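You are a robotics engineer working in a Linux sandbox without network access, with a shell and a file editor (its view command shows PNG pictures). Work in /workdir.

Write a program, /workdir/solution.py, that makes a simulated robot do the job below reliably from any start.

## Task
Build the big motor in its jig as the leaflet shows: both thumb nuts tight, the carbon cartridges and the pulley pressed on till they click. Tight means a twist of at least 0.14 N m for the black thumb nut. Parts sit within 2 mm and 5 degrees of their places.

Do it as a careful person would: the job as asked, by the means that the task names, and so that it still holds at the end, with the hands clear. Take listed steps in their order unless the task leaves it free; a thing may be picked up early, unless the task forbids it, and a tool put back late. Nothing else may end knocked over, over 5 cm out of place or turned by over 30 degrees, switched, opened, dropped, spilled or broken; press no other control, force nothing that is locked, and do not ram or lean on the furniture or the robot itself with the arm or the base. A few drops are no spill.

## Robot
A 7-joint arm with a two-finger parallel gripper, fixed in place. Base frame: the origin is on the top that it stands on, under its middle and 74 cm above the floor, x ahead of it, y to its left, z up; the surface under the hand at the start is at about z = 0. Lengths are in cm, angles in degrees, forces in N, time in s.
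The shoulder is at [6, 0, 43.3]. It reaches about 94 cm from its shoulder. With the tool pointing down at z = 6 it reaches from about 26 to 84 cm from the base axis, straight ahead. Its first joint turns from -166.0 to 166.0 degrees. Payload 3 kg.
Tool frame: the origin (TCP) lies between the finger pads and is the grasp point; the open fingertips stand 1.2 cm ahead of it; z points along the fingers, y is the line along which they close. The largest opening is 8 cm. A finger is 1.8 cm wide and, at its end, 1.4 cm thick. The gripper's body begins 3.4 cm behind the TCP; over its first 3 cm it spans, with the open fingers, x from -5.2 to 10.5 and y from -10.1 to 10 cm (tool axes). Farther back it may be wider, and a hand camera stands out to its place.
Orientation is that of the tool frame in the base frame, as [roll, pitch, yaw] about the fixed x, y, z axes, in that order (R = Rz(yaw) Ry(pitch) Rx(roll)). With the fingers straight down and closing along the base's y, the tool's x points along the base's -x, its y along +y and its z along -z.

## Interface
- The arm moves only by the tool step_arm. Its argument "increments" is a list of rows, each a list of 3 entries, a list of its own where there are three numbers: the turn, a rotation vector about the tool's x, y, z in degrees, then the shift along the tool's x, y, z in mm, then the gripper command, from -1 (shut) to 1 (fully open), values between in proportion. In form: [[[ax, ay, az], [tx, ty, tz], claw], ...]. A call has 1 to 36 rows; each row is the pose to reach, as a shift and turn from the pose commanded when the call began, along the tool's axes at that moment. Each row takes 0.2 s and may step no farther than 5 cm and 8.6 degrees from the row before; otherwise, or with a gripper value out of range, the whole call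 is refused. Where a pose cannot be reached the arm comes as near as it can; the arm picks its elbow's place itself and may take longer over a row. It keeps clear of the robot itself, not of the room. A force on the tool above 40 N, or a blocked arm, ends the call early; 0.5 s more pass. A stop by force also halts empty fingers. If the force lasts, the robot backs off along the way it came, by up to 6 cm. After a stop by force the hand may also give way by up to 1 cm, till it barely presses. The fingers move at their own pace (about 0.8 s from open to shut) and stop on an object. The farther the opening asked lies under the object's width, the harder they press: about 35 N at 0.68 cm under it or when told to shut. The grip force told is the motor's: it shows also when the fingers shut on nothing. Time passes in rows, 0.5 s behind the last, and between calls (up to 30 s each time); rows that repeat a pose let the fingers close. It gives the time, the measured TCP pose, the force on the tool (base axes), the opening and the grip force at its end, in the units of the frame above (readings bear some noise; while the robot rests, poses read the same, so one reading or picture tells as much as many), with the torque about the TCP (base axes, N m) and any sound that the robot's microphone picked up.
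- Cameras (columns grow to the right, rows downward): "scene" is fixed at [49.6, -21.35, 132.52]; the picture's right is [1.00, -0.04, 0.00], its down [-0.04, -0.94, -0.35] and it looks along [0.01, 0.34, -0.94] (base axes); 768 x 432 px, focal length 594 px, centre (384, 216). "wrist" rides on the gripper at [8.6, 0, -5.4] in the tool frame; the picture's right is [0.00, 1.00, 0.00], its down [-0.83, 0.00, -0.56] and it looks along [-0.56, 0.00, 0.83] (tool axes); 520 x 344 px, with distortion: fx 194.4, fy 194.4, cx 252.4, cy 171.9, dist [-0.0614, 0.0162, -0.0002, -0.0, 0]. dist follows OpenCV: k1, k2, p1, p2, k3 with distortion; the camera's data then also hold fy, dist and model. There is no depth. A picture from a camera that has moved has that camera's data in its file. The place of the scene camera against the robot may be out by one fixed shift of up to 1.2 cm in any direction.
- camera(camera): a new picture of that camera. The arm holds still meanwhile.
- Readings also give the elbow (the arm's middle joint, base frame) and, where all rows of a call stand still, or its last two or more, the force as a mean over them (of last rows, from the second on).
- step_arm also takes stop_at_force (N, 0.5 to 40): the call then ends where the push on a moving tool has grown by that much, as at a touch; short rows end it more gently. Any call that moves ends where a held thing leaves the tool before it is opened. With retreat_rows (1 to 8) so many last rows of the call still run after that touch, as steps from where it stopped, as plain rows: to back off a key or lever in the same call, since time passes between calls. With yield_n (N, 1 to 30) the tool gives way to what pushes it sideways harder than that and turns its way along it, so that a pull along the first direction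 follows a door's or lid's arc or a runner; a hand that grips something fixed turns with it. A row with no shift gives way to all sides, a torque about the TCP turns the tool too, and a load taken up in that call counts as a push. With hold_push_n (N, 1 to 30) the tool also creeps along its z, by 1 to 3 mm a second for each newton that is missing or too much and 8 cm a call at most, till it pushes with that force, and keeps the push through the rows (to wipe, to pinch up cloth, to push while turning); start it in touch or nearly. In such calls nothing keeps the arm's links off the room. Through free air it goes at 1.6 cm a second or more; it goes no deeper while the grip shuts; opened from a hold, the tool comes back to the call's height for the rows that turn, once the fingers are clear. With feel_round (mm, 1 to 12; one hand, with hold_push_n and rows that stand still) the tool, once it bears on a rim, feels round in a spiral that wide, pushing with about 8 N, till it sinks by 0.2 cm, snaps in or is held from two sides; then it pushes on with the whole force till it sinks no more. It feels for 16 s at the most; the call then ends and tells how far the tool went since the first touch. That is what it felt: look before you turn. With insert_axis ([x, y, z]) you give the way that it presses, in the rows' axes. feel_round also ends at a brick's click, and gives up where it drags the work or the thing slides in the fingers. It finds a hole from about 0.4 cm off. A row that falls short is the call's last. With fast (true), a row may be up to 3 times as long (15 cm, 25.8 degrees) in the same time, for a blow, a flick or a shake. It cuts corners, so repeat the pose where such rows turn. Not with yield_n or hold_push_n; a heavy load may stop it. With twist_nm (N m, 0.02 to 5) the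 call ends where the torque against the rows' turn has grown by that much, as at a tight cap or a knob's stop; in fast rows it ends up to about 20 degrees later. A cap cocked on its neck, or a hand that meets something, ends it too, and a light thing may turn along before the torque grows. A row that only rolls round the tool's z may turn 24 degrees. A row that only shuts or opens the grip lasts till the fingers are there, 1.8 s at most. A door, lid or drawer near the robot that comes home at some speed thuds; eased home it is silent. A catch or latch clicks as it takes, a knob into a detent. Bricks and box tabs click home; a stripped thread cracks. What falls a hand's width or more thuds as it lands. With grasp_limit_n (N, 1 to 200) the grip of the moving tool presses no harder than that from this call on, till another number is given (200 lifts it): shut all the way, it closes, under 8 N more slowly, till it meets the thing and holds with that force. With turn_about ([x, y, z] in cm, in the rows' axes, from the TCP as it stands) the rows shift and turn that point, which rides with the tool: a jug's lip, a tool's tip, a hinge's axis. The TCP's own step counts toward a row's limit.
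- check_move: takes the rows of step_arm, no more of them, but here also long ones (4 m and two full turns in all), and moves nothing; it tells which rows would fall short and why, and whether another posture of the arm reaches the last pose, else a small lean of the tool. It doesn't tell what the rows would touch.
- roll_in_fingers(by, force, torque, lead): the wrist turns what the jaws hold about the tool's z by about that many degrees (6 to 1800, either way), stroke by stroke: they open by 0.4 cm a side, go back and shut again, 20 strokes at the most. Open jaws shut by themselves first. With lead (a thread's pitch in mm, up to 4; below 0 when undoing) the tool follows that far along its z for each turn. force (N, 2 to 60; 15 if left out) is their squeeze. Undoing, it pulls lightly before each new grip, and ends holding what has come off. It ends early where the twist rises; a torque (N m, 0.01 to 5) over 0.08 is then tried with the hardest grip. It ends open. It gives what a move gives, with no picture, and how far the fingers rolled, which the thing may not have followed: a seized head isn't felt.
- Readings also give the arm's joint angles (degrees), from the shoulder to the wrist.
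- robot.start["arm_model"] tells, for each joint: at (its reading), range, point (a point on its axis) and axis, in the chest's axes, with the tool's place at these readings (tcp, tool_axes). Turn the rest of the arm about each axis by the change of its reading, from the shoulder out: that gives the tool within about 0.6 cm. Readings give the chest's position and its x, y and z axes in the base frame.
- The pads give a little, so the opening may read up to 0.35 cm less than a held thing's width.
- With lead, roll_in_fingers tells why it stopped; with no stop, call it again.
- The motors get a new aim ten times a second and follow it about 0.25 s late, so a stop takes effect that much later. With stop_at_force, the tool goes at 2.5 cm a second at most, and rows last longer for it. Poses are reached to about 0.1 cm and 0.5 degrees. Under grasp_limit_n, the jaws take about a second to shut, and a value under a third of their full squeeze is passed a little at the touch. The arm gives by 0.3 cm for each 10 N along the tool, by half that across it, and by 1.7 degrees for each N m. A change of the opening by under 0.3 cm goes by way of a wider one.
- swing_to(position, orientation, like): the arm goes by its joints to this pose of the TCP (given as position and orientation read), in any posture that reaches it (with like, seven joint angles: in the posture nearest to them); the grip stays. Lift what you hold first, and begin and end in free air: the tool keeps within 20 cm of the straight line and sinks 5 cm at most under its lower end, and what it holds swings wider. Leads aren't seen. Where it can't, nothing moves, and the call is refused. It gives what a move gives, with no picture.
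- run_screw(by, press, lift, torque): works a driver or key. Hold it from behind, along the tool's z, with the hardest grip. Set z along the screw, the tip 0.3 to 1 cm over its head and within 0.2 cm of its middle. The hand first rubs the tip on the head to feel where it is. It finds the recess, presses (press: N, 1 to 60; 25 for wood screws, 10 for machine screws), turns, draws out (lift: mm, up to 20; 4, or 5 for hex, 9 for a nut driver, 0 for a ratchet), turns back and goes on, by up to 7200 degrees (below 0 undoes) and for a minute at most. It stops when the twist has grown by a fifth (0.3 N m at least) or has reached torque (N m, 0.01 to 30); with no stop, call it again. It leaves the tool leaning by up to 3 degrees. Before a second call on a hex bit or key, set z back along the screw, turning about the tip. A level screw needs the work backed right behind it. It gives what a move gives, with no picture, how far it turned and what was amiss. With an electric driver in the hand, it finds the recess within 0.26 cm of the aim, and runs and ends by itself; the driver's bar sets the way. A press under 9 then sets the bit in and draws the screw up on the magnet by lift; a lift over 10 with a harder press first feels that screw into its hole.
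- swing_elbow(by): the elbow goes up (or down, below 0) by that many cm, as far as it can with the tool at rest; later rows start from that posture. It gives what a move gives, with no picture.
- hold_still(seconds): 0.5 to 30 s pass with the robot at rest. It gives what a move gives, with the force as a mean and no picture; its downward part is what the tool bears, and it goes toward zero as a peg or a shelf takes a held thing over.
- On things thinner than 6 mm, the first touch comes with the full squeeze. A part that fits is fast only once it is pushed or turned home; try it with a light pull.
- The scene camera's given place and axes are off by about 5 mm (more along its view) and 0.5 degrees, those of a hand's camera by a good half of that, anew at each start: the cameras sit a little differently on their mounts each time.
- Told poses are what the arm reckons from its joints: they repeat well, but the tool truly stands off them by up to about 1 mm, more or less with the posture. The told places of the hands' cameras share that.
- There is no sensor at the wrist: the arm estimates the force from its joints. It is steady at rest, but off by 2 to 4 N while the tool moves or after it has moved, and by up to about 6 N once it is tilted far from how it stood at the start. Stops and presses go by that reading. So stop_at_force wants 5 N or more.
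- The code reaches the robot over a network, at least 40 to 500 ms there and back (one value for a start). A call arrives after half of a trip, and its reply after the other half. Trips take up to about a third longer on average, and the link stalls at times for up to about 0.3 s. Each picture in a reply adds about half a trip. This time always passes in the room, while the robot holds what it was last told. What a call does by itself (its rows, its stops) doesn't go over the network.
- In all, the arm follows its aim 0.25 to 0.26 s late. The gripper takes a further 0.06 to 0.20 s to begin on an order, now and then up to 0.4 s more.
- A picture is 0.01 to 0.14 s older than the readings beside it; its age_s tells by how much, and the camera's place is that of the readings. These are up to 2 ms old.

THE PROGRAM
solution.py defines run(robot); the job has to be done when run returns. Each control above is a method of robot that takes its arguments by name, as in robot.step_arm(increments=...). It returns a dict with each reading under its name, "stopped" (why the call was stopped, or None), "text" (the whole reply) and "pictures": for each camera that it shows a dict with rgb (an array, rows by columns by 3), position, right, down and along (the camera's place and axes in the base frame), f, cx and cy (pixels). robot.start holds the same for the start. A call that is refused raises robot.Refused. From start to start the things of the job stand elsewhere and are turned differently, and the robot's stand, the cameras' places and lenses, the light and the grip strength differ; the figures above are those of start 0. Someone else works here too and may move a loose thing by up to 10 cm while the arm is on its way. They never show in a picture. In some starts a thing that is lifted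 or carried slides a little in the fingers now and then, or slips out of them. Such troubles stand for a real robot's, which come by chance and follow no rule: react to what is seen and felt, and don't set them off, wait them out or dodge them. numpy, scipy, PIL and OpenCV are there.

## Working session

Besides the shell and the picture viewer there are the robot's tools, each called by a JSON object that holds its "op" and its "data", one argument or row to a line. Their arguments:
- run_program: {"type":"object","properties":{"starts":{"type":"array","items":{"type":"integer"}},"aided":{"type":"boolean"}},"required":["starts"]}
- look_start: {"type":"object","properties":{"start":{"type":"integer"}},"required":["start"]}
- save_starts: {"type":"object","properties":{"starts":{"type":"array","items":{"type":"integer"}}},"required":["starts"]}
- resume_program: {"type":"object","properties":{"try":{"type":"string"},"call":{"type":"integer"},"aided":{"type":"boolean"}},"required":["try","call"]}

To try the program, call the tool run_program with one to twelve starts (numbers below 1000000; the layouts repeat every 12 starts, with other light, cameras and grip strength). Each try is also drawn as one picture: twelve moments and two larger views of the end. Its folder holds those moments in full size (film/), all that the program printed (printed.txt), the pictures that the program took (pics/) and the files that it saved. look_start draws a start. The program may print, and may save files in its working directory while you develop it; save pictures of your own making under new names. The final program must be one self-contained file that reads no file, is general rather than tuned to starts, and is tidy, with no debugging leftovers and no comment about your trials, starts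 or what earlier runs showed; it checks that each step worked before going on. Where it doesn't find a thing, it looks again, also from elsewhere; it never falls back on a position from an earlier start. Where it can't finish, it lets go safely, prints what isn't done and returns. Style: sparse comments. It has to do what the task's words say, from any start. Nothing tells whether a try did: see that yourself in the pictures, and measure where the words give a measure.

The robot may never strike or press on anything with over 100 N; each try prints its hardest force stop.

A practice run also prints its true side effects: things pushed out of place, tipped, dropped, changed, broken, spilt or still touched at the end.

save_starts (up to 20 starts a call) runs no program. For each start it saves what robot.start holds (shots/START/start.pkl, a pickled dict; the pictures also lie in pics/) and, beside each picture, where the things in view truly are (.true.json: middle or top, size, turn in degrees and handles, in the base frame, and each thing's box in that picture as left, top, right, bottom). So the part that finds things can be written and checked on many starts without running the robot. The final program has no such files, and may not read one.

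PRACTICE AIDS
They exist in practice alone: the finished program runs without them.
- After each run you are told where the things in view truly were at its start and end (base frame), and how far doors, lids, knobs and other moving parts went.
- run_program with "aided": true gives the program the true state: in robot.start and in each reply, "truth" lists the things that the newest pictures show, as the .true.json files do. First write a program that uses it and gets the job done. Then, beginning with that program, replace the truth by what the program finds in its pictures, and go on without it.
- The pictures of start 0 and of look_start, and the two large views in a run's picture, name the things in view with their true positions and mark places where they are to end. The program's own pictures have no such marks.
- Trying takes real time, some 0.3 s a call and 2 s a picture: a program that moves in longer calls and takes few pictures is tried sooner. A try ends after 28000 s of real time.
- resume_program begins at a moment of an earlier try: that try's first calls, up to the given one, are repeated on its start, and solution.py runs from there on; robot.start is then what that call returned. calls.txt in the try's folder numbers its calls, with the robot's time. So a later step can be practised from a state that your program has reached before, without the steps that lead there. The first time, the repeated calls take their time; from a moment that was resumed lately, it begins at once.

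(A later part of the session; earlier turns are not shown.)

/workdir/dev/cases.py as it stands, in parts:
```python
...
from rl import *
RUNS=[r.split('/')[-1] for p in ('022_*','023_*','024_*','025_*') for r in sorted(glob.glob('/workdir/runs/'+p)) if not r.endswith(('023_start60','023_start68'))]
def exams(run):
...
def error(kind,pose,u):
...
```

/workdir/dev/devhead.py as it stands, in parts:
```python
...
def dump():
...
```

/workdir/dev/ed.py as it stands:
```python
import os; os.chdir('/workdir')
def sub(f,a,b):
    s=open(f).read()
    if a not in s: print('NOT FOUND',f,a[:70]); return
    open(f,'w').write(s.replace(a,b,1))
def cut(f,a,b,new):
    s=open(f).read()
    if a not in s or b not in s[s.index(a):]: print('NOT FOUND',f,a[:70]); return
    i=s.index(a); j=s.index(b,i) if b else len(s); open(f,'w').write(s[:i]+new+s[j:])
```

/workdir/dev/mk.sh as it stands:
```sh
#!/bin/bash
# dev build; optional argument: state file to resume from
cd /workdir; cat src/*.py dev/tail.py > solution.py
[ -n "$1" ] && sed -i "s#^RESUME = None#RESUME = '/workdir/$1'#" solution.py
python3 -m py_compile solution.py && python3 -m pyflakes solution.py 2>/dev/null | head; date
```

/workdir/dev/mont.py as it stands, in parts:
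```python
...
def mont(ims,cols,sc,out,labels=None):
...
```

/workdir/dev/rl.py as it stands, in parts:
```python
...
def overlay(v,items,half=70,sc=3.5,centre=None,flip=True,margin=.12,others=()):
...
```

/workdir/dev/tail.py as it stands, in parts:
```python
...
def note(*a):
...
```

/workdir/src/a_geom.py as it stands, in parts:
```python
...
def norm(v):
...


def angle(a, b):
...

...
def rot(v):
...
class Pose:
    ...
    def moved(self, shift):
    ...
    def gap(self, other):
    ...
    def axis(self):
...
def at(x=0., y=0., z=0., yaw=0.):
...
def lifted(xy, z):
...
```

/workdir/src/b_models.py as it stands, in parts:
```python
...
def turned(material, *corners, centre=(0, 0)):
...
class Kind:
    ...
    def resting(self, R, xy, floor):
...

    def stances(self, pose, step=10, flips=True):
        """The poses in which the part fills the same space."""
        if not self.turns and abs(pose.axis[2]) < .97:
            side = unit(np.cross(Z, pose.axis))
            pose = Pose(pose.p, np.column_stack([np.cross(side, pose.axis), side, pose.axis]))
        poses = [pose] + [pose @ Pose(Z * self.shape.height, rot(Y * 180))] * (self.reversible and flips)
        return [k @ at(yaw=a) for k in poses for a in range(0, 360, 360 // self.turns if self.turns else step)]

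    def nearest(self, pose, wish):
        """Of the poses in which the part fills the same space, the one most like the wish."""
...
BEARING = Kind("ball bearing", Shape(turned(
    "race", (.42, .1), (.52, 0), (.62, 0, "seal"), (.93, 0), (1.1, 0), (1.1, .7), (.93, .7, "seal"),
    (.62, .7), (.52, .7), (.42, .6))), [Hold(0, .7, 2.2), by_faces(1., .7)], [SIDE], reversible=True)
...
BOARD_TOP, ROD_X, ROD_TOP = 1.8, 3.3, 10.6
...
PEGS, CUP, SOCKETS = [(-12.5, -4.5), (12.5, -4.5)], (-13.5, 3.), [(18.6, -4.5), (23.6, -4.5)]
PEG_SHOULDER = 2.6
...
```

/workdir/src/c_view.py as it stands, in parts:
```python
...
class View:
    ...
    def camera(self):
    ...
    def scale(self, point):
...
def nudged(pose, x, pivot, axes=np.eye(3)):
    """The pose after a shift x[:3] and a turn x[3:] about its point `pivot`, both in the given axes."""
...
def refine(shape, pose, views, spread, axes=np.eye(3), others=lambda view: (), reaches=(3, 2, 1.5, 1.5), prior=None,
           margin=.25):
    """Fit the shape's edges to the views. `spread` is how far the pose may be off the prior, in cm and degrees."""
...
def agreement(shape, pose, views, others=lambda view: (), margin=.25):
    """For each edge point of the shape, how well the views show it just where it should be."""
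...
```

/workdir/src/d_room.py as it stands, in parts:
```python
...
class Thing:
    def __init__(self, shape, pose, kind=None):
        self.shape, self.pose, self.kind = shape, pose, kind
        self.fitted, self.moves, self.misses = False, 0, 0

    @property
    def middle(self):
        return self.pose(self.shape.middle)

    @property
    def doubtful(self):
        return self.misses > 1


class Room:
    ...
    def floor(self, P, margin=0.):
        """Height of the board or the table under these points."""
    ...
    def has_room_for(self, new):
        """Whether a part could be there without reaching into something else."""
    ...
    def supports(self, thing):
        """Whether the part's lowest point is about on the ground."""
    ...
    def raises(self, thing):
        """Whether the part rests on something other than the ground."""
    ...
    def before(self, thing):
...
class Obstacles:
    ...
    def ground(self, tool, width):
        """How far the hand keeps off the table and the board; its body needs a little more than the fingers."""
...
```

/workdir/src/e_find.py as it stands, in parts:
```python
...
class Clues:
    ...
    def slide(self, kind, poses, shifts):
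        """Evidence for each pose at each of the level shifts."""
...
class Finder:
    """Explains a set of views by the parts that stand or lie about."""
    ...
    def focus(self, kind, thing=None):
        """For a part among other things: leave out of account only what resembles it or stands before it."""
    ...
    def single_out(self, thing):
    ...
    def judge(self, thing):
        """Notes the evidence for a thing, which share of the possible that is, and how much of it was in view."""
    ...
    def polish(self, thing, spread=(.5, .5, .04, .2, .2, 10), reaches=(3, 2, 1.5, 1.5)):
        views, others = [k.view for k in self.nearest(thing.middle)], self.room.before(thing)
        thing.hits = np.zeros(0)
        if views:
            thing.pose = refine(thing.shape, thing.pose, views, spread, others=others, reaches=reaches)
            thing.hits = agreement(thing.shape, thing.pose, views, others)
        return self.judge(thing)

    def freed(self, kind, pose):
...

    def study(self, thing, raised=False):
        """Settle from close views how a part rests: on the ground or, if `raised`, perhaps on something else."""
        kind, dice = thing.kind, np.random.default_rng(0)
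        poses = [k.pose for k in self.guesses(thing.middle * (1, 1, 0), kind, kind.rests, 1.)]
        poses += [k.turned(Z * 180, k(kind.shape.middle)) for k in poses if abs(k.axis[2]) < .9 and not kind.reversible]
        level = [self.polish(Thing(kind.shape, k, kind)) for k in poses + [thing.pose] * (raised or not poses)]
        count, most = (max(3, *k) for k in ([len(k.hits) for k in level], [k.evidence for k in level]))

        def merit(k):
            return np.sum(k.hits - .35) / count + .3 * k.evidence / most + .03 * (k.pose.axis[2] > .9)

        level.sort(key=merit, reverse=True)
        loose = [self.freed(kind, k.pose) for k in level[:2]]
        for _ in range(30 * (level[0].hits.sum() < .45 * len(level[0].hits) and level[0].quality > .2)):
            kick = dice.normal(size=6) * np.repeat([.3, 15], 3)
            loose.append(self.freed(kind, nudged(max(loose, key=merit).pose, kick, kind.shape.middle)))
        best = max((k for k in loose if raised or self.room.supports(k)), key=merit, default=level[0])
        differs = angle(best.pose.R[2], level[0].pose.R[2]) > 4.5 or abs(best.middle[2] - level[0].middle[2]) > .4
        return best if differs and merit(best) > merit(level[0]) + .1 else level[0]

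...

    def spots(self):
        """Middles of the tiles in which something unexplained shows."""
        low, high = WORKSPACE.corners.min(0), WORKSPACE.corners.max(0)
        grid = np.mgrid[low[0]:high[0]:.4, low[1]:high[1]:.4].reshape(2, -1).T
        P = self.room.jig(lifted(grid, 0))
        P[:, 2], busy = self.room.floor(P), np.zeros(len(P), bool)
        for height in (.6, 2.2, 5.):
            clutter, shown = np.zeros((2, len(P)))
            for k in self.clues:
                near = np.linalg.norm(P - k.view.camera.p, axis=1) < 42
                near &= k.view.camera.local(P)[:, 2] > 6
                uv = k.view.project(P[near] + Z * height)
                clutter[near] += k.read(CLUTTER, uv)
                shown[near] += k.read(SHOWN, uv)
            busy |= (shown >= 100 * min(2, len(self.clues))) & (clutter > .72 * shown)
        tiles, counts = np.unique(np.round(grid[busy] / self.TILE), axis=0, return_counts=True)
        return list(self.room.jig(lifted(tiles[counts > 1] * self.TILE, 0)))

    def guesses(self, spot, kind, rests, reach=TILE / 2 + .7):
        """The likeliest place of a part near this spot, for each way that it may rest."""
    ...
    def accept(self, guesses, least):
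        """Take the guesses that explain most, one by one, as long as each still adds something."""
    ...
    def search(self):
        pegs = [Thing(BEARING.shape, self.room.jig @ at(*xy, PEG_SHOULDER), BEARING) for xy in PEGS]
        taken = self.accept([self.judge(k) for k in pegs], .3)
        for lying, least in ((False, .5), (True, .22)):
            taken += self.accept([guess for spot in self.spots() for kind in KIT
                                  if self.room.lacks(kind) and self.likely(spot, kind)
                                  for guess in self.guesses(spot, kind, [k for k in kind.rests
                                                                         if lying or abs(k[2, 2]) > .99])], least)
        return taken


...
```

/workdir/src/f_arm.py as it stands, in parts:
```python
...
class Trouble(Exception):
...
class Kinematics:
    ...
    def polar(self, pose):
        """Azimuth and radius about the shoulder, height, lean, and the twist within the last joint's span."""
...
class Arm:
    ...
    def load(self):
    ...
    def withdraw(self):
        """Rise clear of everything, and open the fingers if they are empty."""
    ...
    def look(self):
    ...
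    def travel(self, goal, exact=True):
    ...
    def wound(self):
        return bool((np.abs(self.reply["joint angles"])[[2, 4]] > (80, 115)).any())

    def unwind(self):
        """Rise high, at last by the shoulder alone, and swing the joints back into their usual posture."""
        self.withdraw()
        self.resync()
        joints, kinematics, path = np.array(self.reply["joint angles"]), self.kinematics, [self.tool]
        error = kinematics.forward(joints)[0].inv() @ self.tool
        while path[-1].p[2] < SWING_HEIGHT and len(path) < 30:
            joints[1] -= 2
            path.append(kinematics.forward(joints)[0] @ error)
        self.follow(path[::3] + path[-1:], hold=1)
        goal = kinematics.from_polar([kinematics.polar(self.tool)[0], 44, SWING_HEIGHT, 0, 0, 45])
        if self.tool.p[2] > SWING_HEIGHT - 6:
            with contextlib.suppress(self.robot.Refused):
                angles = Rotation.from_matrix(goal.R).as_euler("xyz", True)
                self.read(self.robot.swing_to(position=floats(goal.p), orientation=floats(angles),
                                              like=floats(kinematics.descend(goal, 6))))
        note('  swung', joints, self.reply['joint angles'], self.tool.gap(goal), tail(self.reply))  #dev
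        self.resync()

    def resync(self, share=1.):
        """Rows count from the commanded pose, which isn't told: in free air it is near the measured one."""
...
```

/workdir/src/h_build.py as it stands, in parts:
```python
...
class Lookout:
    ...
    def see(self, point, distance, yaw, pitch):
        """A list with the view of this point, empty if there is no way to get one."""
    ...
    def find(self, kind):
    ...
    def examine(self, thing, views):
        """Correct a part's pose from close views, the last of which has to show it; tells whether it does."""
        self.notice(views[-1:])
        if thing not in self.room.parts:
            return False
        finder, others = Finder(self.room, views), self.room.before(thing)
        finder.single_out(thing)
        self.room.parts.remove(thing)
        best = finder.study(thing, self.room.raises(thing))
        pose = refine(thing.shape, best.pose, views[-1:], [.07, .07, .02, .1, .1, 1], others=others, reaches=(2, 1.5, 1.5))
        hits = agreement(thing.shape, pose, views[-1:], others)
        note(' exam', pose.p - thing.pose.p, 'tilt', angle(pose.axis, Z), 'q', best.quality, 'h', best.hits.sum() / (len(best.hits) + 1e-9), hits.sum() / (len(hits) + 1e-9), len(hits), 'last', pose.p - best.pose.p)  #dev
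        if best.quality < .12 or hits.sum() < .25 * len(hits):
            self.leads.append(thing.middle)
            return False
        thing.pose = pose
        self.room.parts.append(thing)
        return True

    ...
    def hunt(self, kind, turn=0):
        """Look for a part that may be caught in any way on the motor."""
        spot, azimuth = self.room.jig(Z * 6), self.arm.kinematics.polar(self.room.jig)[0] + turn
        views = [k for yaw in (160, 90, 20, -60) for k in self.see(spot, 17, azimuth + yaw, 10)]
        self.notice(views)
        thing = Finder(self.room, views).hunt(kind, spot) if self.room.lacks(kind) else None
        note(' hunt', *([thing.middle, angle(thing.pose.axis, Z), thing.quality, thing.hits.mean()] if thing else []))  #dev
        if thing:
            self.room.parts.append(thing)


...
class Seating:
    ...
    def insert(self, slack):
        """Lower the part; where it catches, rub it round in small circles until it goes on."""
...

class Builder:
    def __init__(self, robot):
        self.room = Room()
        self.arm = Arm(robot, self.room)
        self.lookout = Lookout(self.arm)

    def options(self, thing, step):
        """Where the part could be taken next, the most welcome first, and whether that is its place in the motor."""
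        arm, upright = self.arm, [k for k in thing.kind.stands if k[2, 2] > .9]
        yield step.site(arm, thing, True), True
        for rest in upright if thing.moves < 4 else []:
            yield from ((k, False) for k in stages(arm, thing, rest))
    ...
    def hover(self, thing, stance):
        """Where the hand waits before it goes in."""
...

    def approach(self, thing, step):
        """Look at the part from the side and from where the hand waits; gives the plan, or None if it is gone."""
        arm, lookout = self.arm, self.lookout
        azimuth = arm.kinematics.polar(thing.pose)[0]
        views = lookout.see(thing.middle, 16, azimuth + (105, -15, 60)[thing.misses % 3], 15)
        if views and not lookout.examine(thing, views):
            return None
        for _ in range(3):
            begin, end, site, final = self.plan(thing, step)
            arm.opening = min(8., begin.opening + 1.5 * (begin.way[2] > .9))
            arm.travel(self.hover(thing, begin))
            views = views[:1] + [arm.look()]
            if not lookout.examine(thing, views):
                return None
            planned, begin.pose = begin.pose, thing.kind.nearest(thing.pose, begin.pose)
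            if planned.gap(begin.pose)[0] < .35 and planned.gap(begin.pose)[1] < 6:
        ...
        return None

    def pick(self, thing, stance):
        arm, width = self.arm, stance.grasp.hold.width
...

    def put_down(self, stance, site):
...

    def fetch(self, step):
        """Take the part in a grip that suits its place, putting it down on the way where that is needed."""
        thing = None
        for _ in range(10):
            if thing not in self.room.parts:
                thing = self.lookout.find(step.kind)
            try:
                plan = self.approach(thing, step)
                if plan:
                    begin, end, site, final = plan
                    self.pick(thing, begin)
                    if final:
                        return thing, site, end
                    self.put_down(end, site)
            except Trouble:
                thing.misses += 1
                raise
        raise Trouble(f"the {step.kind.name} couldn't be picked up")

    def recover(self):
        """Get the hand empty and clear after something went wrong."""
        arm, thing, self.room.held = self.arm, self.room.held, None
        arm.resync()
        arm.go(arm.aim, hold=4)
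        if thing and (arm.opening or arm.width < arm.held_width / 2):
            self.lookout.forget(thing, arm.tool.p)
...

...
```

{"op": "run_program", "data": {
  "starts": [2],
  "aided": true
}}

```text
start 2: the program ran to its end; ended at 51 s after 23 calls; force stops 0; side effects: none; picture: runs/024_start2/film.png
truly, at the start (base frame, cm): red pole piece middle [43.2, 25.4, 3.9], turned -3.0 degrees; blue pole piece middle [20.2, 28.5, 3.9], turned 142.0 degrees; ball bearing middle [38.5, 11.0, 3.0], turned 0.0 degrees; ball bearing middle [63.5, 11.0, 3.0], turned 0.0 degrees; armature middle [63.0, 4.5, 5.5], turned 79.0 degrees; steel motor housing middle [30.2, 11.4, 4.8], turned -44.0 degrees; brass spacer middle [50.7, 3.4, 0.8], turned 82.0 degrees; motor end plate middle [59.6, 28.9, 2.5], turned 2.0 degrees; white impeller middle [74.8, 14.3, 2.7], turned -41.0 degrees; black thumb nut middle [42.0, 3.5, 0.7], turned -108.0 degrees; black thumb nut middle [86.8, 14.4, 2.5], turned -23.0 degrees; carbon cartridge middle [48.4, 9.5, 3.3], turned 78.0 degrees; carbon cartridge middle [58.0, 9.1, 3.3], turned -105.0 degrees; brass pulley middle [46.5, 4.1, 0.7], turned 10.0 degrees
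truly, at the end (base frame, cm): red pole piece middle [43.2, 25.4, 3.9], turned -3.0 degrees; blue pole piece middle [20.2, 28.5, 3.9], turned 142.0 degrees; ball bearing middle [38.5, 11.0, 3.0], turned 0.0 degrees; ball bearing middle [63.5, 11.0, 3.0], turned 0.0 degrees; armature middle [63.0, 4.5, 5.5], turned 79.0 degrees; steel motor housing middle [30.2, 11.4, 4.8], turned -44.0 degrees; brass spacer middle [50.7, 3.4, 0.8], turned 82.0 degrees; motor end plate middle [59.6, 28.9, 2.5], turned 2.0 degrees; white impeller middle [74.8, 14.3, 2.7], turned -41.0 degrees; black thumb nut middle [42.0, 3.5, 0.7], turned -108.0 degrees; black thumb nut middle [86.8, 14.4, 2.5], turned -23.0 degrees; carbon cartridge middle [48.4, 9.5, 3.3], turned 78.0 degrees; carbon cartridge middle [58.0, 9.1, 3.3], turned -105.0 degrees; brass pulley middle [46.5, 4.1, 0.7], turned 10.0 degrees; motor end bell middle [51.0, 15.5, 6.2], turned 0.0 degrees; big motor board middle [51.0, 22.5, 2.6], turned 0.0 degrees
```

```bash
cd /workdir && cut -c1-330 runs/024_start2/log.txt | grep -v '^\(wrist_force\|ft_torque\|chest\|elbow\|gripper_force\|truth\)'; sed -i 's/if thing and (arm.opening or arm.width < arm.held_width \/ 2):/if thing and arm.width < arm.held_width \/ 2:/' src/h_build.py; dev/mk.sh
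```

```text
w0 [-14, 7, 14, 124, -2, 49, -44] #-1
w [12, -30] [-15, 1, 19, 141, 52, 12, -90] None False #-1
w [14, -55] [-16, 2, 17, 136, 142, 17, -182] None True #-1
w [8, -75] [-16, 1, 15, 142, 164, 33, -206] out of reach True #-1
w [0, -85] [-16, 1, 15, 142, 164, 33, -207] out of reach True #-1
w [0, -60] [90, 31, -86, 138, 154, 25, -171] None True #-1
w [0, -30] [84, 10, -79, 142, 41, 8, -76] None False #-1
w [0, 0] [72, 25, -76, 123, 29, 55, -66] None False #-1
  swung [72.30 16.60 -76.10 123.10 29.40 54.60 -65.50] [1.0, -13.0, 0.1, 144.5, -0.1, 48.3, -44.9] (0.022406569071717737, 0.22827750499950095)  #-1
after [1, -13, 0, 144, 0, 48, -45] 7.80 [50.00 0.80 36.02] t: 24.6
position: [50.0, 0.8, 36.02]
orientation: [-179.8, 0.1, -134.0]
grip_width: 8.0
joint angles: [1.0, -13.0, 0.1, 144.5, -0.1, 48.3, -44.9]
go (0.08831760866328181, 0.14142134726242706) #-1
flip [-88, -73, 82, 141, 72, 82, -48] t: 29.4
position: [50.04, 0.03, 29.98]
orientation: [180.0, -0.2, -180.0]
grip_width: 8.0
joint angles: [-87.6, -72.6, 81.8, 140.8, 72.5, 81.7, -48.4]
flip [39.35 -6.00 19.08] [-5, 20, 6, 136, 155, -29, -185] True t: 33.9
position: [39.36, -6.0, 19.1]
orientation: [-172.4, -5.8, -152.3]
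grip_width: 8.0
joint angles: [-5.0, 20.0, 6.2, 135.5, 155.3, -28.6, -185.1]
  swung [-5.00 -5.90 6.20 135.40 155.30 -28.60 -185.00] [-9.5, -13.0, 0.1, 144.6, 0.2, 48.2, -45.2] (0.021000459060266603, 0.22736978956456344)  #-1
after [-12, 1, -2, 156, 0, 23, -34] 13.30 [44.96 -10.06 22.04] 8.00 #-1
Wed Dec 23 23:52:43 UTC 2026
```

```bash
cd /workdir && PYTHONPATH=dev python3 - <<'E'
from ed import *
F='src/f_arm.py'
sub(F,"""        self.withdraw()
        self.resync()
        joints,""","""        opening = self.opening
        self.withdraw()
        self.opening = opening
        self.resync()
        joints,""")
sub(F,"> (80, 115))","> (72, 115))")
sub('dev/cases.py',"'024_*','025_*'","'025_*','026_*','027_*','028_*'")
E
cat > dev/bench.py <<'E'
"""bench.py PART NPARTS : study() on recorded exams"""
import sys,time; sys.path.insert(0,'/workdir/dev')
from cases import *
import rl
rl.note=lambda *a:None
part,n=int(sys.argv[1]),int(sys.argv[2]); out=[]
for run in RUNS[part::n]:
    cs=exams(run)
    if run.endswith('66'): cs=cs[:16]+cs[16::25]
    for i,views,room,t,u in cs:
        L=Lookout.__new__(Lookout); L.room,L.leads=room,[]; L.notice=lambda v:None
        prior=t.pose; t0=time.process_time(); ok=L.examine(t,views[:2]+views[2:][-1:])
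        d,dt,dy=error(t.kind,t.pose,u); out.append((run[-2:],i,t.kind.name,len(views),ok,d,dt,dy,u['tilt'],time.process_time()-t0))
pickle.dump(out,open(f'/tmp/bench{part}.pkl','wb'))
E
cat > dev/bench.sh <<'E'
#!/bin/bash
cd /workdir; export OMP_NUM_THREADS=1 OPENBLAS_NUM_THREADS=1; python3 dev/bench.py 0 2 & python3 dev/bench.py 1 2; wait
python3 - <<'P'
import pickle,numpy as np
R=sorted(pickle.load(open('/tmp/bench0.pkl','rb'))+pickle.load(open('/tmp/bench1.pkl','rb')),key=lambda k:k[:2])
print(len(R),'cases, cpu',sum(k[-1] for k in R))
for r,i,n,nv,ok,d,dt,dy,tilt,_ in R:
    if not ok or np.hypot(*d[:2])>.25 or abs(d[2])>.22 or dt>4 or abs(dy)>3.5: print(r,i,n[:10],nv,'' if ok else 'FAIL',d.round(2),'dtilt %.0f dyaw %.0f tilt %.0f'%(dt,dy,tilt))
P
E
chmod +x dev/bench.sh; time dev/bench.sh
```

```text
278 cases, cpu 148.11917363100014
61 22 blue pole  1  [-0.   -0.06  0.01] dtilt 0 dyaw -4 tilt 0
61 72 thumb nut 1  [ 0.09 -0.1   0.47] dtilt 1 dyaw 0 tilt 0
64 30 red pole p 1  [ 0.09 -0.14  0.36] dtilt 0 dyaw -1 tilt 0
64 72 ball beari 1  [-0.16  0.46 -1.06] dtilt 2 dyaw 0 tilt 24
64 73 ball beari 2  [ 0.02  0.16 -0.51] dtilt 24 dyaw 0 tilt 24
64 74 ball beari 3  [ 0.01  0.14 -0.5 ] dtilt 24 dyaw 0 tilt 24
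64 95 thumb nut 1  [ 0.01 -0.12  0.43] dtilt 3 dyaw 0 tilt 180
65 41 brass spac 2  [-0.03  0.15  0.01] dtilt 5 dyaw 0 tilt 0
66 24 blue pole  3  [-0.68  0.15 -0.1 ] dtilt 0 dyaw 0 tilt 90
69 16 ball beari 1  [0.05 0.04 0.39] dtilt 3 dyaw 0 tilt 0
69 17 ball beari 2  [0.07 0.03 0.4 ] dtilt 3 dyaw 0 tilt 0
69 25 blue pole  2  [-0.08  0.   -0.01] dtilt 0 dyaw -7 tilt 0
69 27 blue pole  4  [-0.05  0.   -0.02] dtilt 0 dyaw -9 tilt 0
71 22 blue pole  1  [ 0.09 -0.08  0.  ] dtilt 0 dyaw -5 tilt 0
71 100 carbon car 1  [-0.2   0.16 -0.94] dtilt 78 dyaw 0 tilt 0
real	1m22.367s
user	2m30.905s
sys	0m2.141s
```

```bash
cd /workdir && cat >> dev/cases.py <<'E'
def case(run,i): return next(c for c in exams(run) if c[0]==i)
def true_pose(kind,u,like):
    R=like.R if abs(u['tilt']-angle(like.axis,Z))<3 and 5<u['tilt']<175 else rot(Z*u['yaw'])@rot(Y*u['tilt'])
    if kind.turns and min(u['tilt'],180-u['tilt'])<5: R=min((rot(Z*(u['yaw']+k)) for k in (0,180)),key=lambda R:angle(R[:,1],like.R[:,1]))
    return Pose(u['centre']-R@kind.shape.middle,R)
E
cat > /tmp/a.py <<'E'
import sys; sys.path.insert(0,'/workdir/dev')
from cases import *
ims=[];labs=[]
for run,i in (('61',72),('64',30),('64',95),('69',16),('69',25),('71',22),('71',100),('64',73),('66',24)):
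    i,views,room,t,u=case('023_start'+run,i); views=views[:2]+views[2:][-1:]
    L=Lookout.__new__(Lookout); L.room,L.leads=room,[]; L.notice=lambda v:None
    L.examine(t,views); tp=true_pose(t.kind,u,t.pose)
    F=Finder(room,views); F.single_out(t); room.parts.remove(t)
    for nm,p in (('fit',t.pose),('true',tp)):
        k=Thing(t.shape,p,t.kind)
        if nm=='true': F.polish(k,(.1,.1,.04,.2,.2,2))
        else: k.hits=agreement(t.shape,p,views,room.before(k)); F.judge(k)
        print('  ',run,i,nm,len(k.hits),k.hits.mean().round(2),round(k.evidence,2),round(k.quality,2),(k.middle-u['centre']).round(2))
    v=views[-1]; h=max(22,v.scale(t.middle)*t.shape.radius*1.25)
    ims+= [overlay(v,[(t.shape,t.pose)],h,120/h,centre=np.array(u['centre'])),overlay(v,[(t.shape,k.pose)],h,120/h,centre=np.array(u['centre']))]; labs+=[f'{run} {i}','true']
mont([cv2.resize(k,(240,240)) for k in ims],6,1,'/workdir/pics/v.png',labs)
E
python3 /tmp/a.py | grep -v exam
```

```text
   61 72 fit 69 0.74 7.2 0.89 [ 0.09 -0.1   0.47]
   61 72 true 67 0.54 7.1 0.87 [0.01 0.02 0.01]
   64 30 fit 147 0.86 10.03 0.9 [ 0.09 -0.14  0.36]
   64 30 true 126 0.79 11.12 0.92 [-0.    0.01  0.01]
   64 95 fit 105 0.72 9.45 0.84 [ 0.01 -0.12  0.43]
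   64 95 true 100 0.63 9.13 0.81 [-0.02  0.03  0.01]
   69 16 fit 139 0.79 8.8 0.93 [0.05 0.04 0.39]
   69 16 true 134 0.72 8.28 0.93 [0.03 0.07 0.01]
   69 25 fit 269 0.46 8.72 0.79 [-0.08  0.   -0.01]
   69 25 true 272 0.7 8.39 0.79 [-0.03  0.05  0.01]
   71 22 fit 146 0.49 8.52 0.81 [ 0.09 -0.08  0.  ]
   71 22 true 143 0.75 8.63 0.83 [-0.02 -0.01  0.01]
   71 100 fit 55 0.53 2.53 0.59 [-0.2   0.16 -0.94]
   71 100 true 59 0.69 3.29 0.92 [ 0.03 -0.04  0.  ]
   64 73 fit 264 0.5 7.78 0.6 [ 0.02  0.16 -0.51]
   64 73 true 274 0.4 6.41 0.57 [-0.   -0.03  0.01]
   66 24 fit 374 0.47 9.68 0.64 [-0.68  0.15 -0.1 ]
   66 24 true 388 0.3 6.9 0.46 [-0.01  0.03  0.01]
```

View /workdir/pics/v.png

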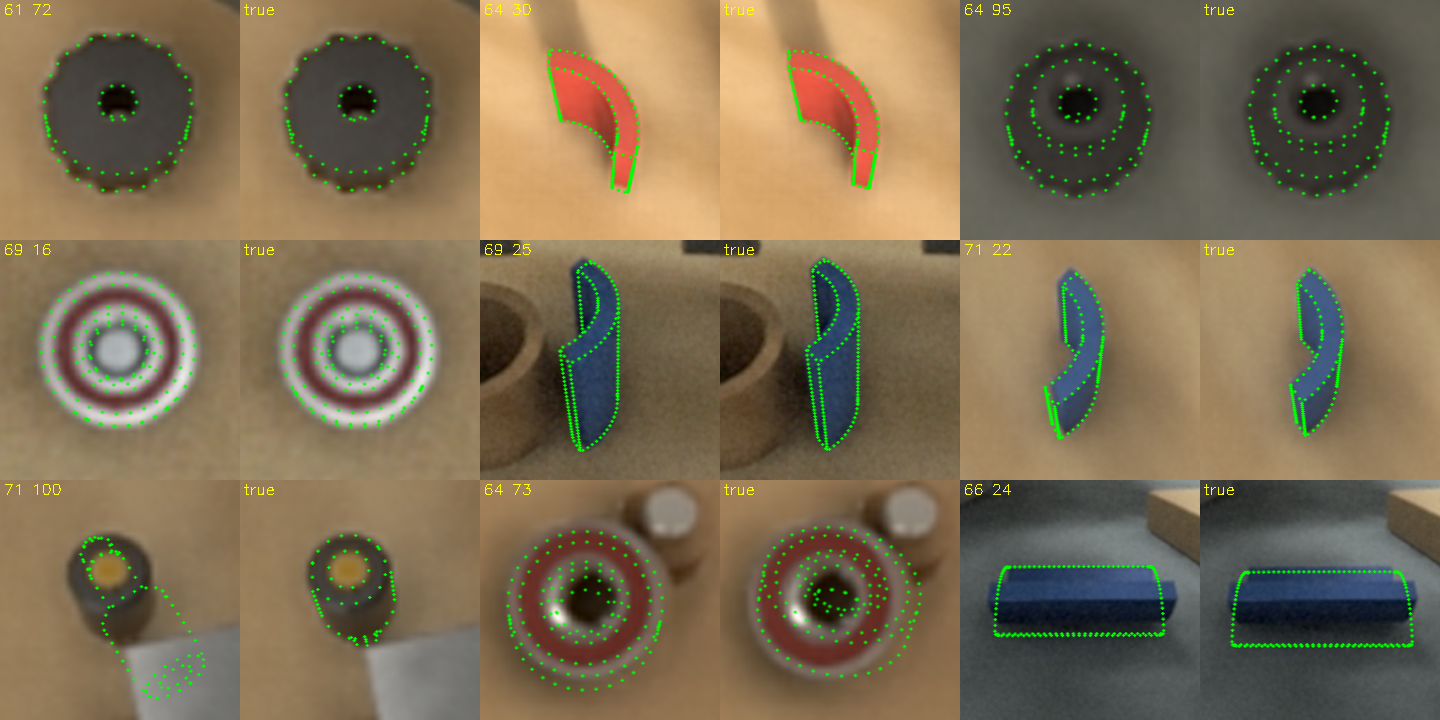

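```bash
cd /workdir && PYTHONPATH=dev python3 - <<'E'
from ed import *
E_,H='src/e_find.py','src/h_build.py'
cut(E_,"    def study(self","    def spots(self",'''    def pegged(self):
        return [Thing(BEARING.shape, self.room.jig @ at(*xy, PEG_SHOULDER), BEARING) for xy in PEGS]

    def study(self, thing, raised=False):
        """Settle from close views how a part rests: on the ground or, if `raised`, perhaps on something else."""
        kind, dice = thing.kind, np.random.default_rng(0)
        poses = [k.pose for k in self.guesses(thing.middle * (1, 1, 0), kind, kind.rests, 1.)]
        poses += [k.turned(Z * 180, k(kind.shape.middle)) for k in poses if abs(k.axis[2]) < .9 and not kind.reversible]
        poses += [k.pose for k in self.pegged() if kind is BEARING and norm(k.middle - thing.middle) < 1.5]
        level = [self.polish(Thing(kind.shape, k, kind)) for k in poses + [thing.pose] * (kind.lies(thing.pose) or not poses)]
        count, most = (max(3, *k) for k in ([len(k.hits) for k in level], [k.evidence for k in level]))

        def merit(k):
            return np.sum(k.hits - .35) / count + .3 * k.evidence / most + .03 * (k.pose.axis[2] > .9)

        def shaken(k, spread):
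            return nudged(k.pose, dice.normal(size=6) * spread, kind.shape.middle)

        level.sort(key=merit, reverse=True)
        for k in level[:2]:
            turns = (-7, 7, -14, 14) if kind.turns or abs(k.pose.axis[2]) < .9 else (0, 0)
            starts = [shaken(k, (.12, .12, 0, 0, 0, 0)).turned(Z * turn, k.middle) for turn in turns]
            level += [self.polish(Thing(kind.shape, pose, kind)) for pose in starts]
        level = max(level, key=merit)
        if len(self.clues) < 2 and level.share > .45:
            return level
        loose = [self.freed(kind, k.pose) for k in (level, thing)]
        if level.share < .56 and level.quality > .2 and len(self.clues) > 1:
            heights = level.middle[2] + np.arange(-.6, 1.3, .45)
            loose += self.scan(kind, level.middle, 1.2, .3, heights, 10)
            for _ in range(16):
                loose.append(self.freed(kind, shaken(max(loose, key=merit), np.repeat([.2, 9], 3))))
        best = max((k for k in loose if raised or self.room.supports(k)), key=merit, default=level)
        differs = angle(best.pose.R[2], level.pose.R[2]) > 4.5 or abs(best.middle[2] - level.middle[2]) > .4
        note('  study', level.share, merit(level), best.share, merit(best), differs, len(loose))  #dev
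        return best if differs and merit(best) > merit(level) + .08 else level

    def scan(self, kind, spot, reach, step, heights, count):
        """The likeliest few poses of a part near this spot, at these heights and turned in any way."""
        clues, found = self.nearest(spot), []
        shifts = lifted(np.mgrid[-reach:reach + .1:step, -reach:reach + .1:step].reshape(2, -1).T, 0)
        spins = range(0, 360 // kind.turns, 45) if kind.turns else [0]
        turns = [rot(Z * yaw) @ rot(Y * tilt) @ rot(Z * (spin - yaw)) for tilt in range(0, 91 if kind.reversible else 181, 30)
                 for yaw in np.arange(0, 360, 30 / max(np.sin(np.radians(tilt)), .05)) for spin in spins]
        for height, R in itertools.product(heights if clues else [], turns):
            pose = Pose((*spot[:2], height) - R @ kind.shape.middle, R)
            evidence = sum(k.slide(kind, [pose], shifts) for k in clues)
            found.append((evidence.max(), pose.moved(shifts[evidence.argmax()])))
        return [self.freed(kind, pose) for _, pose in sorted(found, key=lambda k: -k[0])[:count]]

    def hunt(self, kind, spot):
        """The part that best explains the views near this spot, wherever it is caught, or None."""
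        self.focus(kind)
        top = max(k.pose(k.shape.hull)[:, 2].max() for k in self.room.things()) + 1
        things = self.scan(kind, spot, 4., .4, np.arange(BOARD_TOP + .5, top, .8), 25)
        note(*[x for k in sorted(things, key=lambda k: -k.evidence * k.share)[:4] for x in ('\\n   cand', k.middle, angle(k.pose.axis, Z), k.evidence, k.quality, k.share, len(k.hits), self.room.has_room_for(k))])  #dev
        things = [k for k in things if k.hits.sum() > .4 * len(k.hits) + 5 and k.quality > .25 and self.room.has_room_for(k)]
        return max(things, key=lambda k: k.evidence * k.share, default=None)

''')
sub(E_,"""        pegs = [Thing(BEARING.shape, self.room.jig @ at(*xy, PEG_SHOULDER), BEARING) for xy in PEGS]
        taken = self.accept([self.judge(k) for k in pegs], .3)""","""        taken = self.accept([self.judge(k) for k in self.pegged()], .3)""")
sub('src/d_room.py',"""    @property
    def doubtful""","""    @property
    def share(self):
        \"\"\"How much of the part's edges the last fit found where they should be.\"\"\"
        return self.hits.sum() / max(len(self.hits), 1)

    @property
    def doubtful""")
sub('src/d_room.py',"""        self.fitted, self.moves, self.misses = False, 0, 0
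""","""        self.fitted, self.moves, self.misses, self.hits = False, 0, 0, np.zeros(0)
""")
sub(E_,"        thing.hits = np.zeros(0)\n","")
sub('src/b_models.py',"""    def stances(self""","""    def lies(self, pose):
        \"\"\"Whether the part is turned as it would be at rest on level ground.\"\"\"
        ups = [k.R[2] for k in self.stances(pose, 360)]
        return any(angle(up, k[2]) < 2 if self.turns else abs(angle(up, Z) - angle(k[2], Z)) < 2
                   for up in ups for k in self.rests)

    def stances(self""")
sub(H,"        thing.pose = pose\n        self.room.parts.append(thing)","        thing.pose, thing.hits = pose, best.hits\n        self.room.parts.append(thing)")
sub(H,"best.hits.sum() / (len(best.hits) + 1e-9)","best.share")
sub(H,"thing.hits.mean()]","thing.share]")
E
time dev/bench.sh
```

```text
278 cases, cpu 167.20813024900002
55 43 red pole p 1  [ 0.03 -0.12  0.26] dtilt 0 dyaw 0 tilt 0
55 47 red pole p 1  [ 0.07 -0.1   0.36] dtilt 0 dyaw 0 tilt 0
61 23 blue pole  2  [0.04 0.02 0.03] dtilt 0 dyaw -4 tilt 0
64 72 ball beari 1  [ 0.17  0.15 -0.51] dtilt 24 dyaw 0 tilt 24
64 99 thumb nut 2  [ 0.03 -0.13  0.46] dtilt 3 dyaw 0 tilt 180
65 41 brass spac 2  [-0.02  0.19 -0.03] dtilt 5 dyaw 0 tilt 0
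66 24 blue pole  3  [-0.68  0.15 -0.1 ] dtilt 0 dyaw 0 tilt 90
71 100 carbon car 1  [-0.17  0.09 -0.94] dtilt 78 dyaw 0 tilt 0
real	1m32.076s
user	2m49.696s
sys	0m1.247s
```

```bash
cd /workdir && PYTHONPATH=dev python3 - <<'E'
from ed import *
E_,H='src/e_find.py','src/h_build.py'
sub(E_,"""        level = [self.polish(Thing(kind.shape, k, kind)) for k in poses + [thing.pose] * (kind.lies(thing.pose) or not poses)]
""","""        if kind.lies(thing.pose) or not poses:
            poses.append(kind.resting(thing.pose.R, thing.middle[:2], self.room.floor(thing.middle, .3)))
        level = [self.polish(Thing(kind.shape, k, kind)) for k in poses]
""")
E
cat > /tmp/a.py <<'E'
import sys; sys.path.insert(0,'/workdir/dev')
from cases import *
ims=[];labs=[]
for run,i in (('71',100),('66',24),('65',41),('61',23)):
    i,views,room,t,u=case('023_start'+run,i); views=views[:2]+views[2:][-1:]
    print(run,i,t.middle,angle(t.pose.axis,Z),u['centre'],u['yaw'],[v.n for v in views])
    F=Finder(room,views); F.single_out(t); room.parts.remove(t)
    for g in F.guesses(t.middle*(1,1,0),t.kind,t.kind.rests,1.):
        m=g.middle; e=g.evidence; F.polish(g); print('   ',m.round(2),g.middle.round(2),g.pose.R[2].round(2),round(e,2),round(g.evidence,2),round(g.share,2),len(g.hits))
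    b=F.study(t); print('  ->',b.middle.round(2),b.pose.R[2].round(2),b.share,b.evidence)
    for v in views:
        h=max(22,v.scale(t.middle)*t.shape.radius*1.5)
        ims+= [overlay(v,[(t.shape,b.pose)],h,120/h,centre=np.array(u['centre']))]; labs+=[f'{run} {v.n}']
mont([cv2.resize(k,(240,240)) for k in ims],4,1,'/workdir/pics/v.png',labs)
E
python3 /tmp/a.py | grep -v exam
```

```text
71 100 [44.13109904 13.88482215  2.35433425] 77.99798592852704 [44.2, 12.7, 3.3] 1.0 [100]
    [44.13 12.88  3.3 ] [44.08 12.88  3.3 ] [ 0. -0.  1.] 1.62 1.47 0.26 60
    [44.13 12.88  2.38] [44.16 12.85  2.38] [-1.  0. -0.] 2.15 2.06 0.27 48
    [43.88 12.88  2.36] [44.   12.87  2.36] [-0.98 -0.    0.21] 2.52 2.5 0.52 55
    [43.88 12.88  3.3 ] [43.95 12.95  3.3 ] [-0. -0. -1.] 2.19 1.46 0.37 89
  -> [44.03 12.79  2.36] [-0.98 -0.    0.21] 0.48105256185293777 2.6779603958129883
66 24 [21.49885206 11.64815468  0.54792043] 90.00147200790629 [22.0, 11.5, 0.6] -15.0 [22, 23, 24]
    [22.25 11.    2.06] [22.21 10.96  2.06] [-0.  0.  1.] -1.41 -1.71 0.28 437
    [21.2  11.7   0.57] [21.32 11.68  0.51] [0. 1. 0.] 10.0 9.74 0.45 374
    [22.25 11.35  1.61] [22.15 11.44  1.6 ] [ 0.97 -0.26  0.  ] 2.41 2.51 0.34 546
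    [22.25 11.35  0.62] [22.27 11.28  0.61] [ 0.24 -0.97  0.  ] 8.46 8.85 0.31 557
    [22.25 11.35  0.62] [22.28 11.28  0.61] [-0.24 -0.97 -0.  ] 8.45 9.05 0.31 559
  study 0.46 0.38 0.50 0.40 False 28
  -> [21.28 11.63  0.48] [0. 1. 0.] 0.46058225692299193 9.767250855763754
65 41 [51.89870387 19.51782313  2.54878348] 0.0027627438447472004 [51.9, 19.3, 2.6] 164.0 [40, 41]
    [51.9  19.27  2.55] [51.86 19.34  2.55] [0. 0. 1.] 3.93 4.18 0.39 126
    [51.9  19.52  2.39] [51.88 19.52  2.39] [-1.  0.  0.] 3.3 3.19 0.35 122
  study 0.48 0.44 0.57 0.54 True 28
  -> [51.88 19.49  2.57] [ 0.   -0.08  1.  ] 0.5672462745566108 4.075283885002136
61 23 [10.39713208 22.24317834  3.91463874] 0.03145151982795343 [10.4, 22.3, 3.9] 165.0 [22, 23]
    [ 9.4  22.29  2.11] [ 9.1  22.16  2.11] [ 0. -0.  1.] 2.23 1.83 0.26 265
    [10.45 22.29  3.91] [10.42 22.29  3.91] [-0.  0.  1.] 4.88 4.93 0.62 234
    [ 9.4  21.24  0.62] [ 9.44 21.2   0.61] [ 0.  1. -0.] -0.07 -0.39 0.2 179
    [10.1  21.24  2.42] [10.19 21.21  2.41] [0. 1. 0.] 2.6 2.08 0.33 196
    [ 9.4  21.59  1.66] [ 9.39 21.59  1.66] [ 0.97 -0.26 -0.  ] 0.9 0.7 0.2 253
    [10.8  21.94  3.46] [10.77 21.92  3.45] [ 0.97 -0.26 -0.  ] 2.79 2.43 0.28 303
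    [ 9.4  21.24  0.67] [ 9.41 21.21  0.66] [ 0.24 -0.97 -0.  ] 1.07 0.77 0.25 243
    [ 9.75 21.24  2.47] [ 9.71 21.24  2.46] [ 0.24 -0.97 -0.  ] 2.41 2.3 0.2 269
    [ 9.4  21.24  0.67] [ 9.43 21.22  0.66] [-0.24 -0.97 -0.  ] 1.13 0.95 0.25 243
    [ 9.75 21.24  2.47] [ 9.72 21.25  2.46] [-0.24 -0.97  0.  ] 2.39 2.29 0.2 268
  study 0.67 0.58 0.68 0.58 False 2
  -> [10.45 22.3   3.92] [0. 0. 1.] 0.6735865812622147 5.667293548583984
```

View /workdir/pics/v.png

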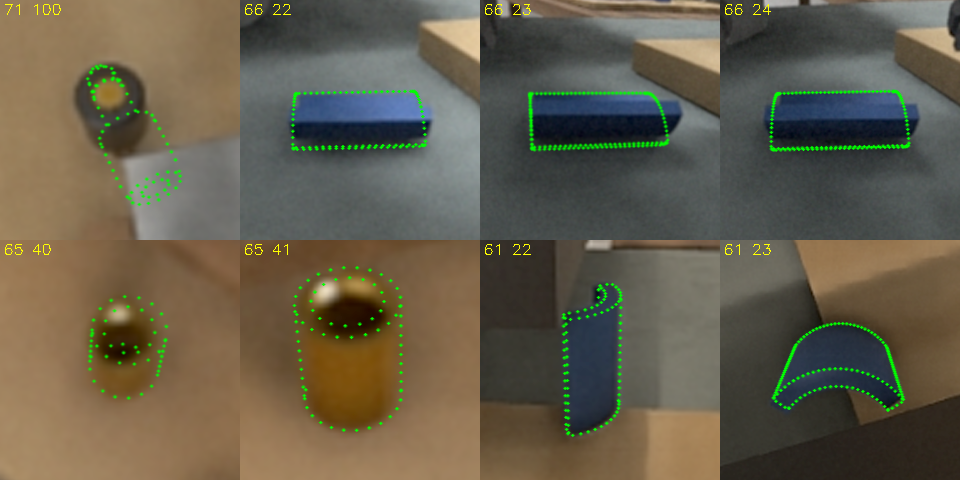

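```bash
cd /workdir && cat > /tmp/a.py <<'E'
import sys; sys.path.insert(0,'/workdir/dev')
from cases import *
ims=[];labs=[]
cs=exams('023_start66'); cs=[c for c in cs if 'blue' in c[3].kind.name]
seen=[]
for i,views,room,t,u in cs:
    v=views[-1]
    if any(v.camera.gap(w.camera)[0]<3 for w in seen): continue
    seen.append(v); print(i,v.camera.p.round(1),u['centre'],u['yaw'],u['tilt'])
i,views,room,t,u=cs[2]; room.parts.remove(t)
best=[]
for R in t.kind.rests[1:]:
  for yaw in range(0,360,10):
    p=t.kind.resting(rot(Z*yaw)@R,np.array(u['centre'][:2]),0)
    p=refine(t.shape,p,seen[:4],(.3,.3,.04,.2,.2,10)); best.append((agreement(t.shape,p,seen[:4]).mean(),yaw,p))
best.sort(key=lambda k:-k[0])
for s,yaw,p in best[:8]: print(round(s,2),yaw,p.R[2].round(2),p(t.shape.middle).round(2),p.axis.round(2))
p=next(p for s,y,p in best if p.R[2,1]<-.9)
for v in seen[:8]:
    h=max(22,v.scale(t.middle)*t.shape.radius*1.2)
    ims+= [overlay(v,[(t.shape,p)],h,160/h,centre=np.array(u['centre']))]; labs+=[f'{v.n}']
mont([cv2.resize(k,(320,320)) for k in ims],4,1,'/workdir/pics/v.png',labs)
E
python3 /tmp/a.py | grep -v exam
```

```text
22 [35.8  7.4  7.5] [22.0, 11.5, 0.6] -15.0 90
23 [31.4  7.2  4.7] [22.0, 11.5, 0.6] -15.0 90
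26 [48.8  2.6 15.6] [46.5, 7.0, 0.6] -105.0 90
27 [56.2  4.2  4. ] [46.5, 7.0, 0.6] -105.0 90
28 [44.1 -1.5  9.2] [46.5, 7.0, 0.6] -105.0 90
0.59 170 [ 0.23 -0.97  0.  ] [22.03 11.52  0.67] [0.26 0.97 0.  ]
0.59 160 [ 0.23 -0.97  0.  ] [22.02 11.53  0.67] [0.26 0.97 0.  ]
0.59 350 [-0.23 -0.97  0.  ] [22.03 11.52  0.68] [-0.25 -0.97  0.  ]
0.59 340 [-0.23 -0.97  0.  ] [22.02 11.53  0.67] [-0.26 -0.97  0.  ]
0.37 160 [ 0.  1. -0.] [21.94 11.57  0.62] [ 0.38  0.93 -0.  ]
0.37 340 [-0.  1.  0.] [21.94 11.57  0.62] [-0.38 -0.93  0.  ]
0.36 170 [0. 1. 0.] [21.94 11.49  0.61] [0.21 0.98 0.  ]
0.36 350 [-0.  1. -0.] [21.93 11.49  0.61] [-0.21 -0.98 -0.  ]
```

View /workdir/pics/v.png

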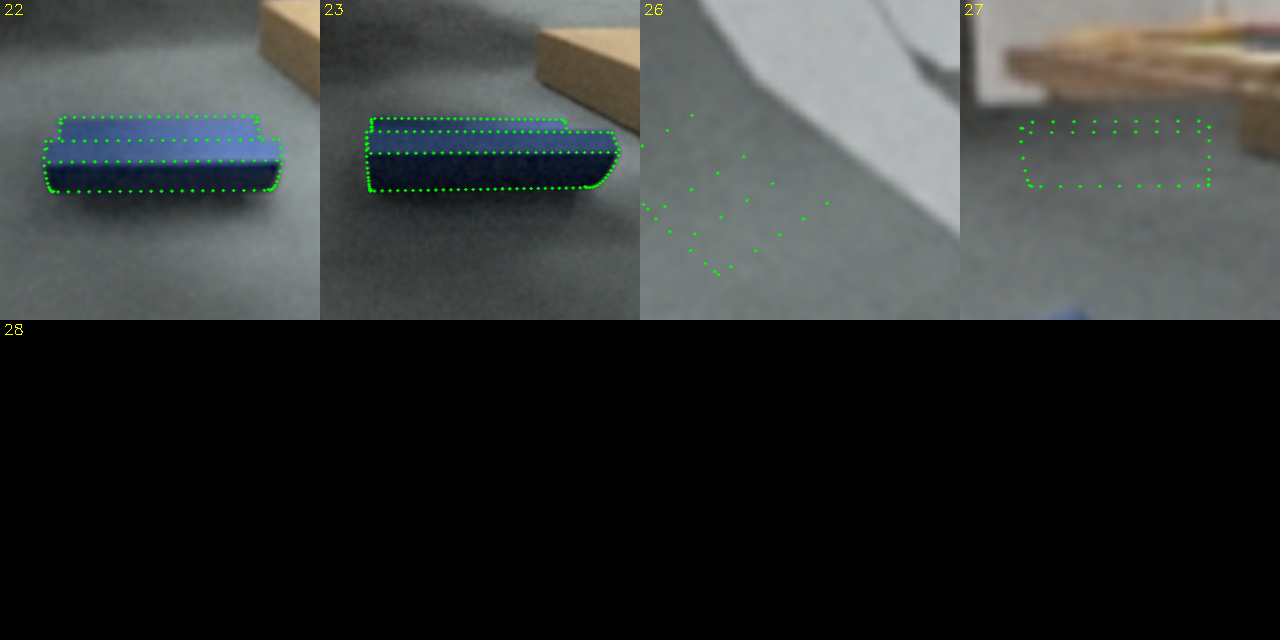

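```bash
cd /workdir && PYTHONPATH=dev python3 - <<'E'
from ed import *
E_,H='src/e_find.py','src/h_build.py'
sub(E_,"kind, kind.rests, 1.)]","kind, kind.rests, reach)]")
sub(E_,"        kind, dice = thing.kind, np.random.default_rng(0)\n","        kind, dice, reach = thing.kind, np.random.default_rng(0), min(2., .5 + .7 * thing.shape.radius)\n")
cut(E_,"        level.sort(key=merit","        if len(self.clues) < 2",'''        for k in [k for k in level if k.evidence > .7 * max(k.evidence for k in level) or k is max(level, key=merit)]:
            for turn in (-7, 7, -14, 14, 0, 0) if kind.turns or abs(k.pose.axis[2]) < .9 else (0, 0):
                pose = shaken(k, (.2, .2, 0, 0, 0, 0)).turned(Z * turn, k.middle)
                k = max(k, self.polish(Thing(kind.shape, pose, kind), reaches=(4, 3, 2, 1.5, 1.5)), key=merit)
            level.append(k)
        level = max(level, key=merit)
''')
sub(E_,"""        differs = angle(best.pose.R[2], level.pose.R[2]) > 4.5 or""","""        differs = angle(best.pose.R[2], level.pose.R[2]) > max(4.5, 9 / kind.shape.radius) or""")
cut(H,"    def approach(self","    def pick(self",'''    def size_up(self, thing):
        """Close views of a part: one if it plainly stands upright, else from several sides. None if it is gone."""
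        azimuth, views = self.arm.kinematics.polar(thing.pose)[0], []
        for count, pitch in enumerate((15, -10, -10)):
            view = self.lookout.see(thing.middle, 16, azimuth + BEARINGS[(self.failures + count) % len(BEARINGS)], pitch)
            if view and all(view[0].camera.gap(k.camera)[0] > 3 for k in views):
                views += view
                if not self.lookout.examine(thing, views):
                    return None
                if thing.share > (.45 if count else .5) and thing.kind.lies(thing.pose) and not self.room.raises(thing):
                    if count or abs(thing.pose.axis[2]) > .99 and not self.failures:
                        break
        return views

    def approach(self, thing, step):
        """Look at the part from the side and from where the hand waits; gives the plan, or None if it is gone."""
        arm, views = self.arm, self.size_up(thing)
        for _ in range(0 if views is None else 3):
            begin, end, site, final = self.plan(thing, step)
            arm.opening = min(8., begin.opening + 1.5 * (begin.way[2] > .9))
            arm.travel(self.hover(thing, begin))
            if not self.lookout.examine(thing, views + [arm.look()]):
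                return None
            planned, begin.pose = begin.pose, thing.kind.nearest(thing.pose, begin.pose)
            if planned.gap(begin.pose)[0] < .35 and planned.gap(begin.pose)[1] < 6:
                return begin, end, site, final
        return None

''')
sub(H,"""        self.lookout = Lookout(self.arm)
""","""        self.lookout, self.failures = Lookout(self.arm), 0
""")
sub(H,"class Builder:\n","class Builder:\n    SIDES = (105, -15, 45, 150, -60, 75)\n\n")
sub(H,"BEARINGS[(self.failures + count) % len(BEARINGS)]","self.SIDES[(self.failures + count) % 6]")
cut(H,"    def fetch(self","    def recover",'''    def fetch(self, step):
        """Take the part in a grip that suits its place, putting it down on the way where that is needed."""
        thing = None
        for _ in range(12):
            if thing not in self.room.parts or thing.doubtful:
                thing = self.lookout.find(step.kind)
            try:
                plan = self.approach(thing, step)
                if plan:
                    begin, end, site, final = plan
                    self.pick(thing, begin)
                    self.failures = 0
                    if final:
                        return thing, site, end
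                    self.put_down(end, site)
                    continue
            except Trouble:
                self.failures, thing.misses = self.failures + 1, thing.misses + 1
                raise
            self.failures, thing.misses = self.failures + 1, thing.misses + 1
        raise Trouble(f"the {step.kind.name} couldn't be picked up")

''')
E
time dev/bench.sh
```

```text
278 cases, cpu 240.27611377500003
61 22 blue pole  1  [ 0.   -0.06  0.02] dtilt 0 dyaw -4 tilt 0
61 23 blue pole  2  [0.04 0.02 0.04] dtilt 0 dyaw -4 tilt 0
64 72 ball beari 1  [-0.1   0.23 -0.51] dtilt 24 dyaw 0 tilt 24
64 73 ball beari 2  [0.03 0.12 0.04] dtilt 4 dyaw 0 tilt 24
64 99 thumb nut 2  [ 0.03 -0.13  0.46] dtilt 3 dyaw 0 tilt 180
66 26 blue pole  1  [0.07 0.25 0.02] dtilt 0 dyaw 0 tilt 90
69 49 brass spac 1  [-0.04  0.36 -0.16] dtilt 90 dyaw 0 tilt 0
real	2m16.394s
user	4m2.781s
sys	0m1.564s
```

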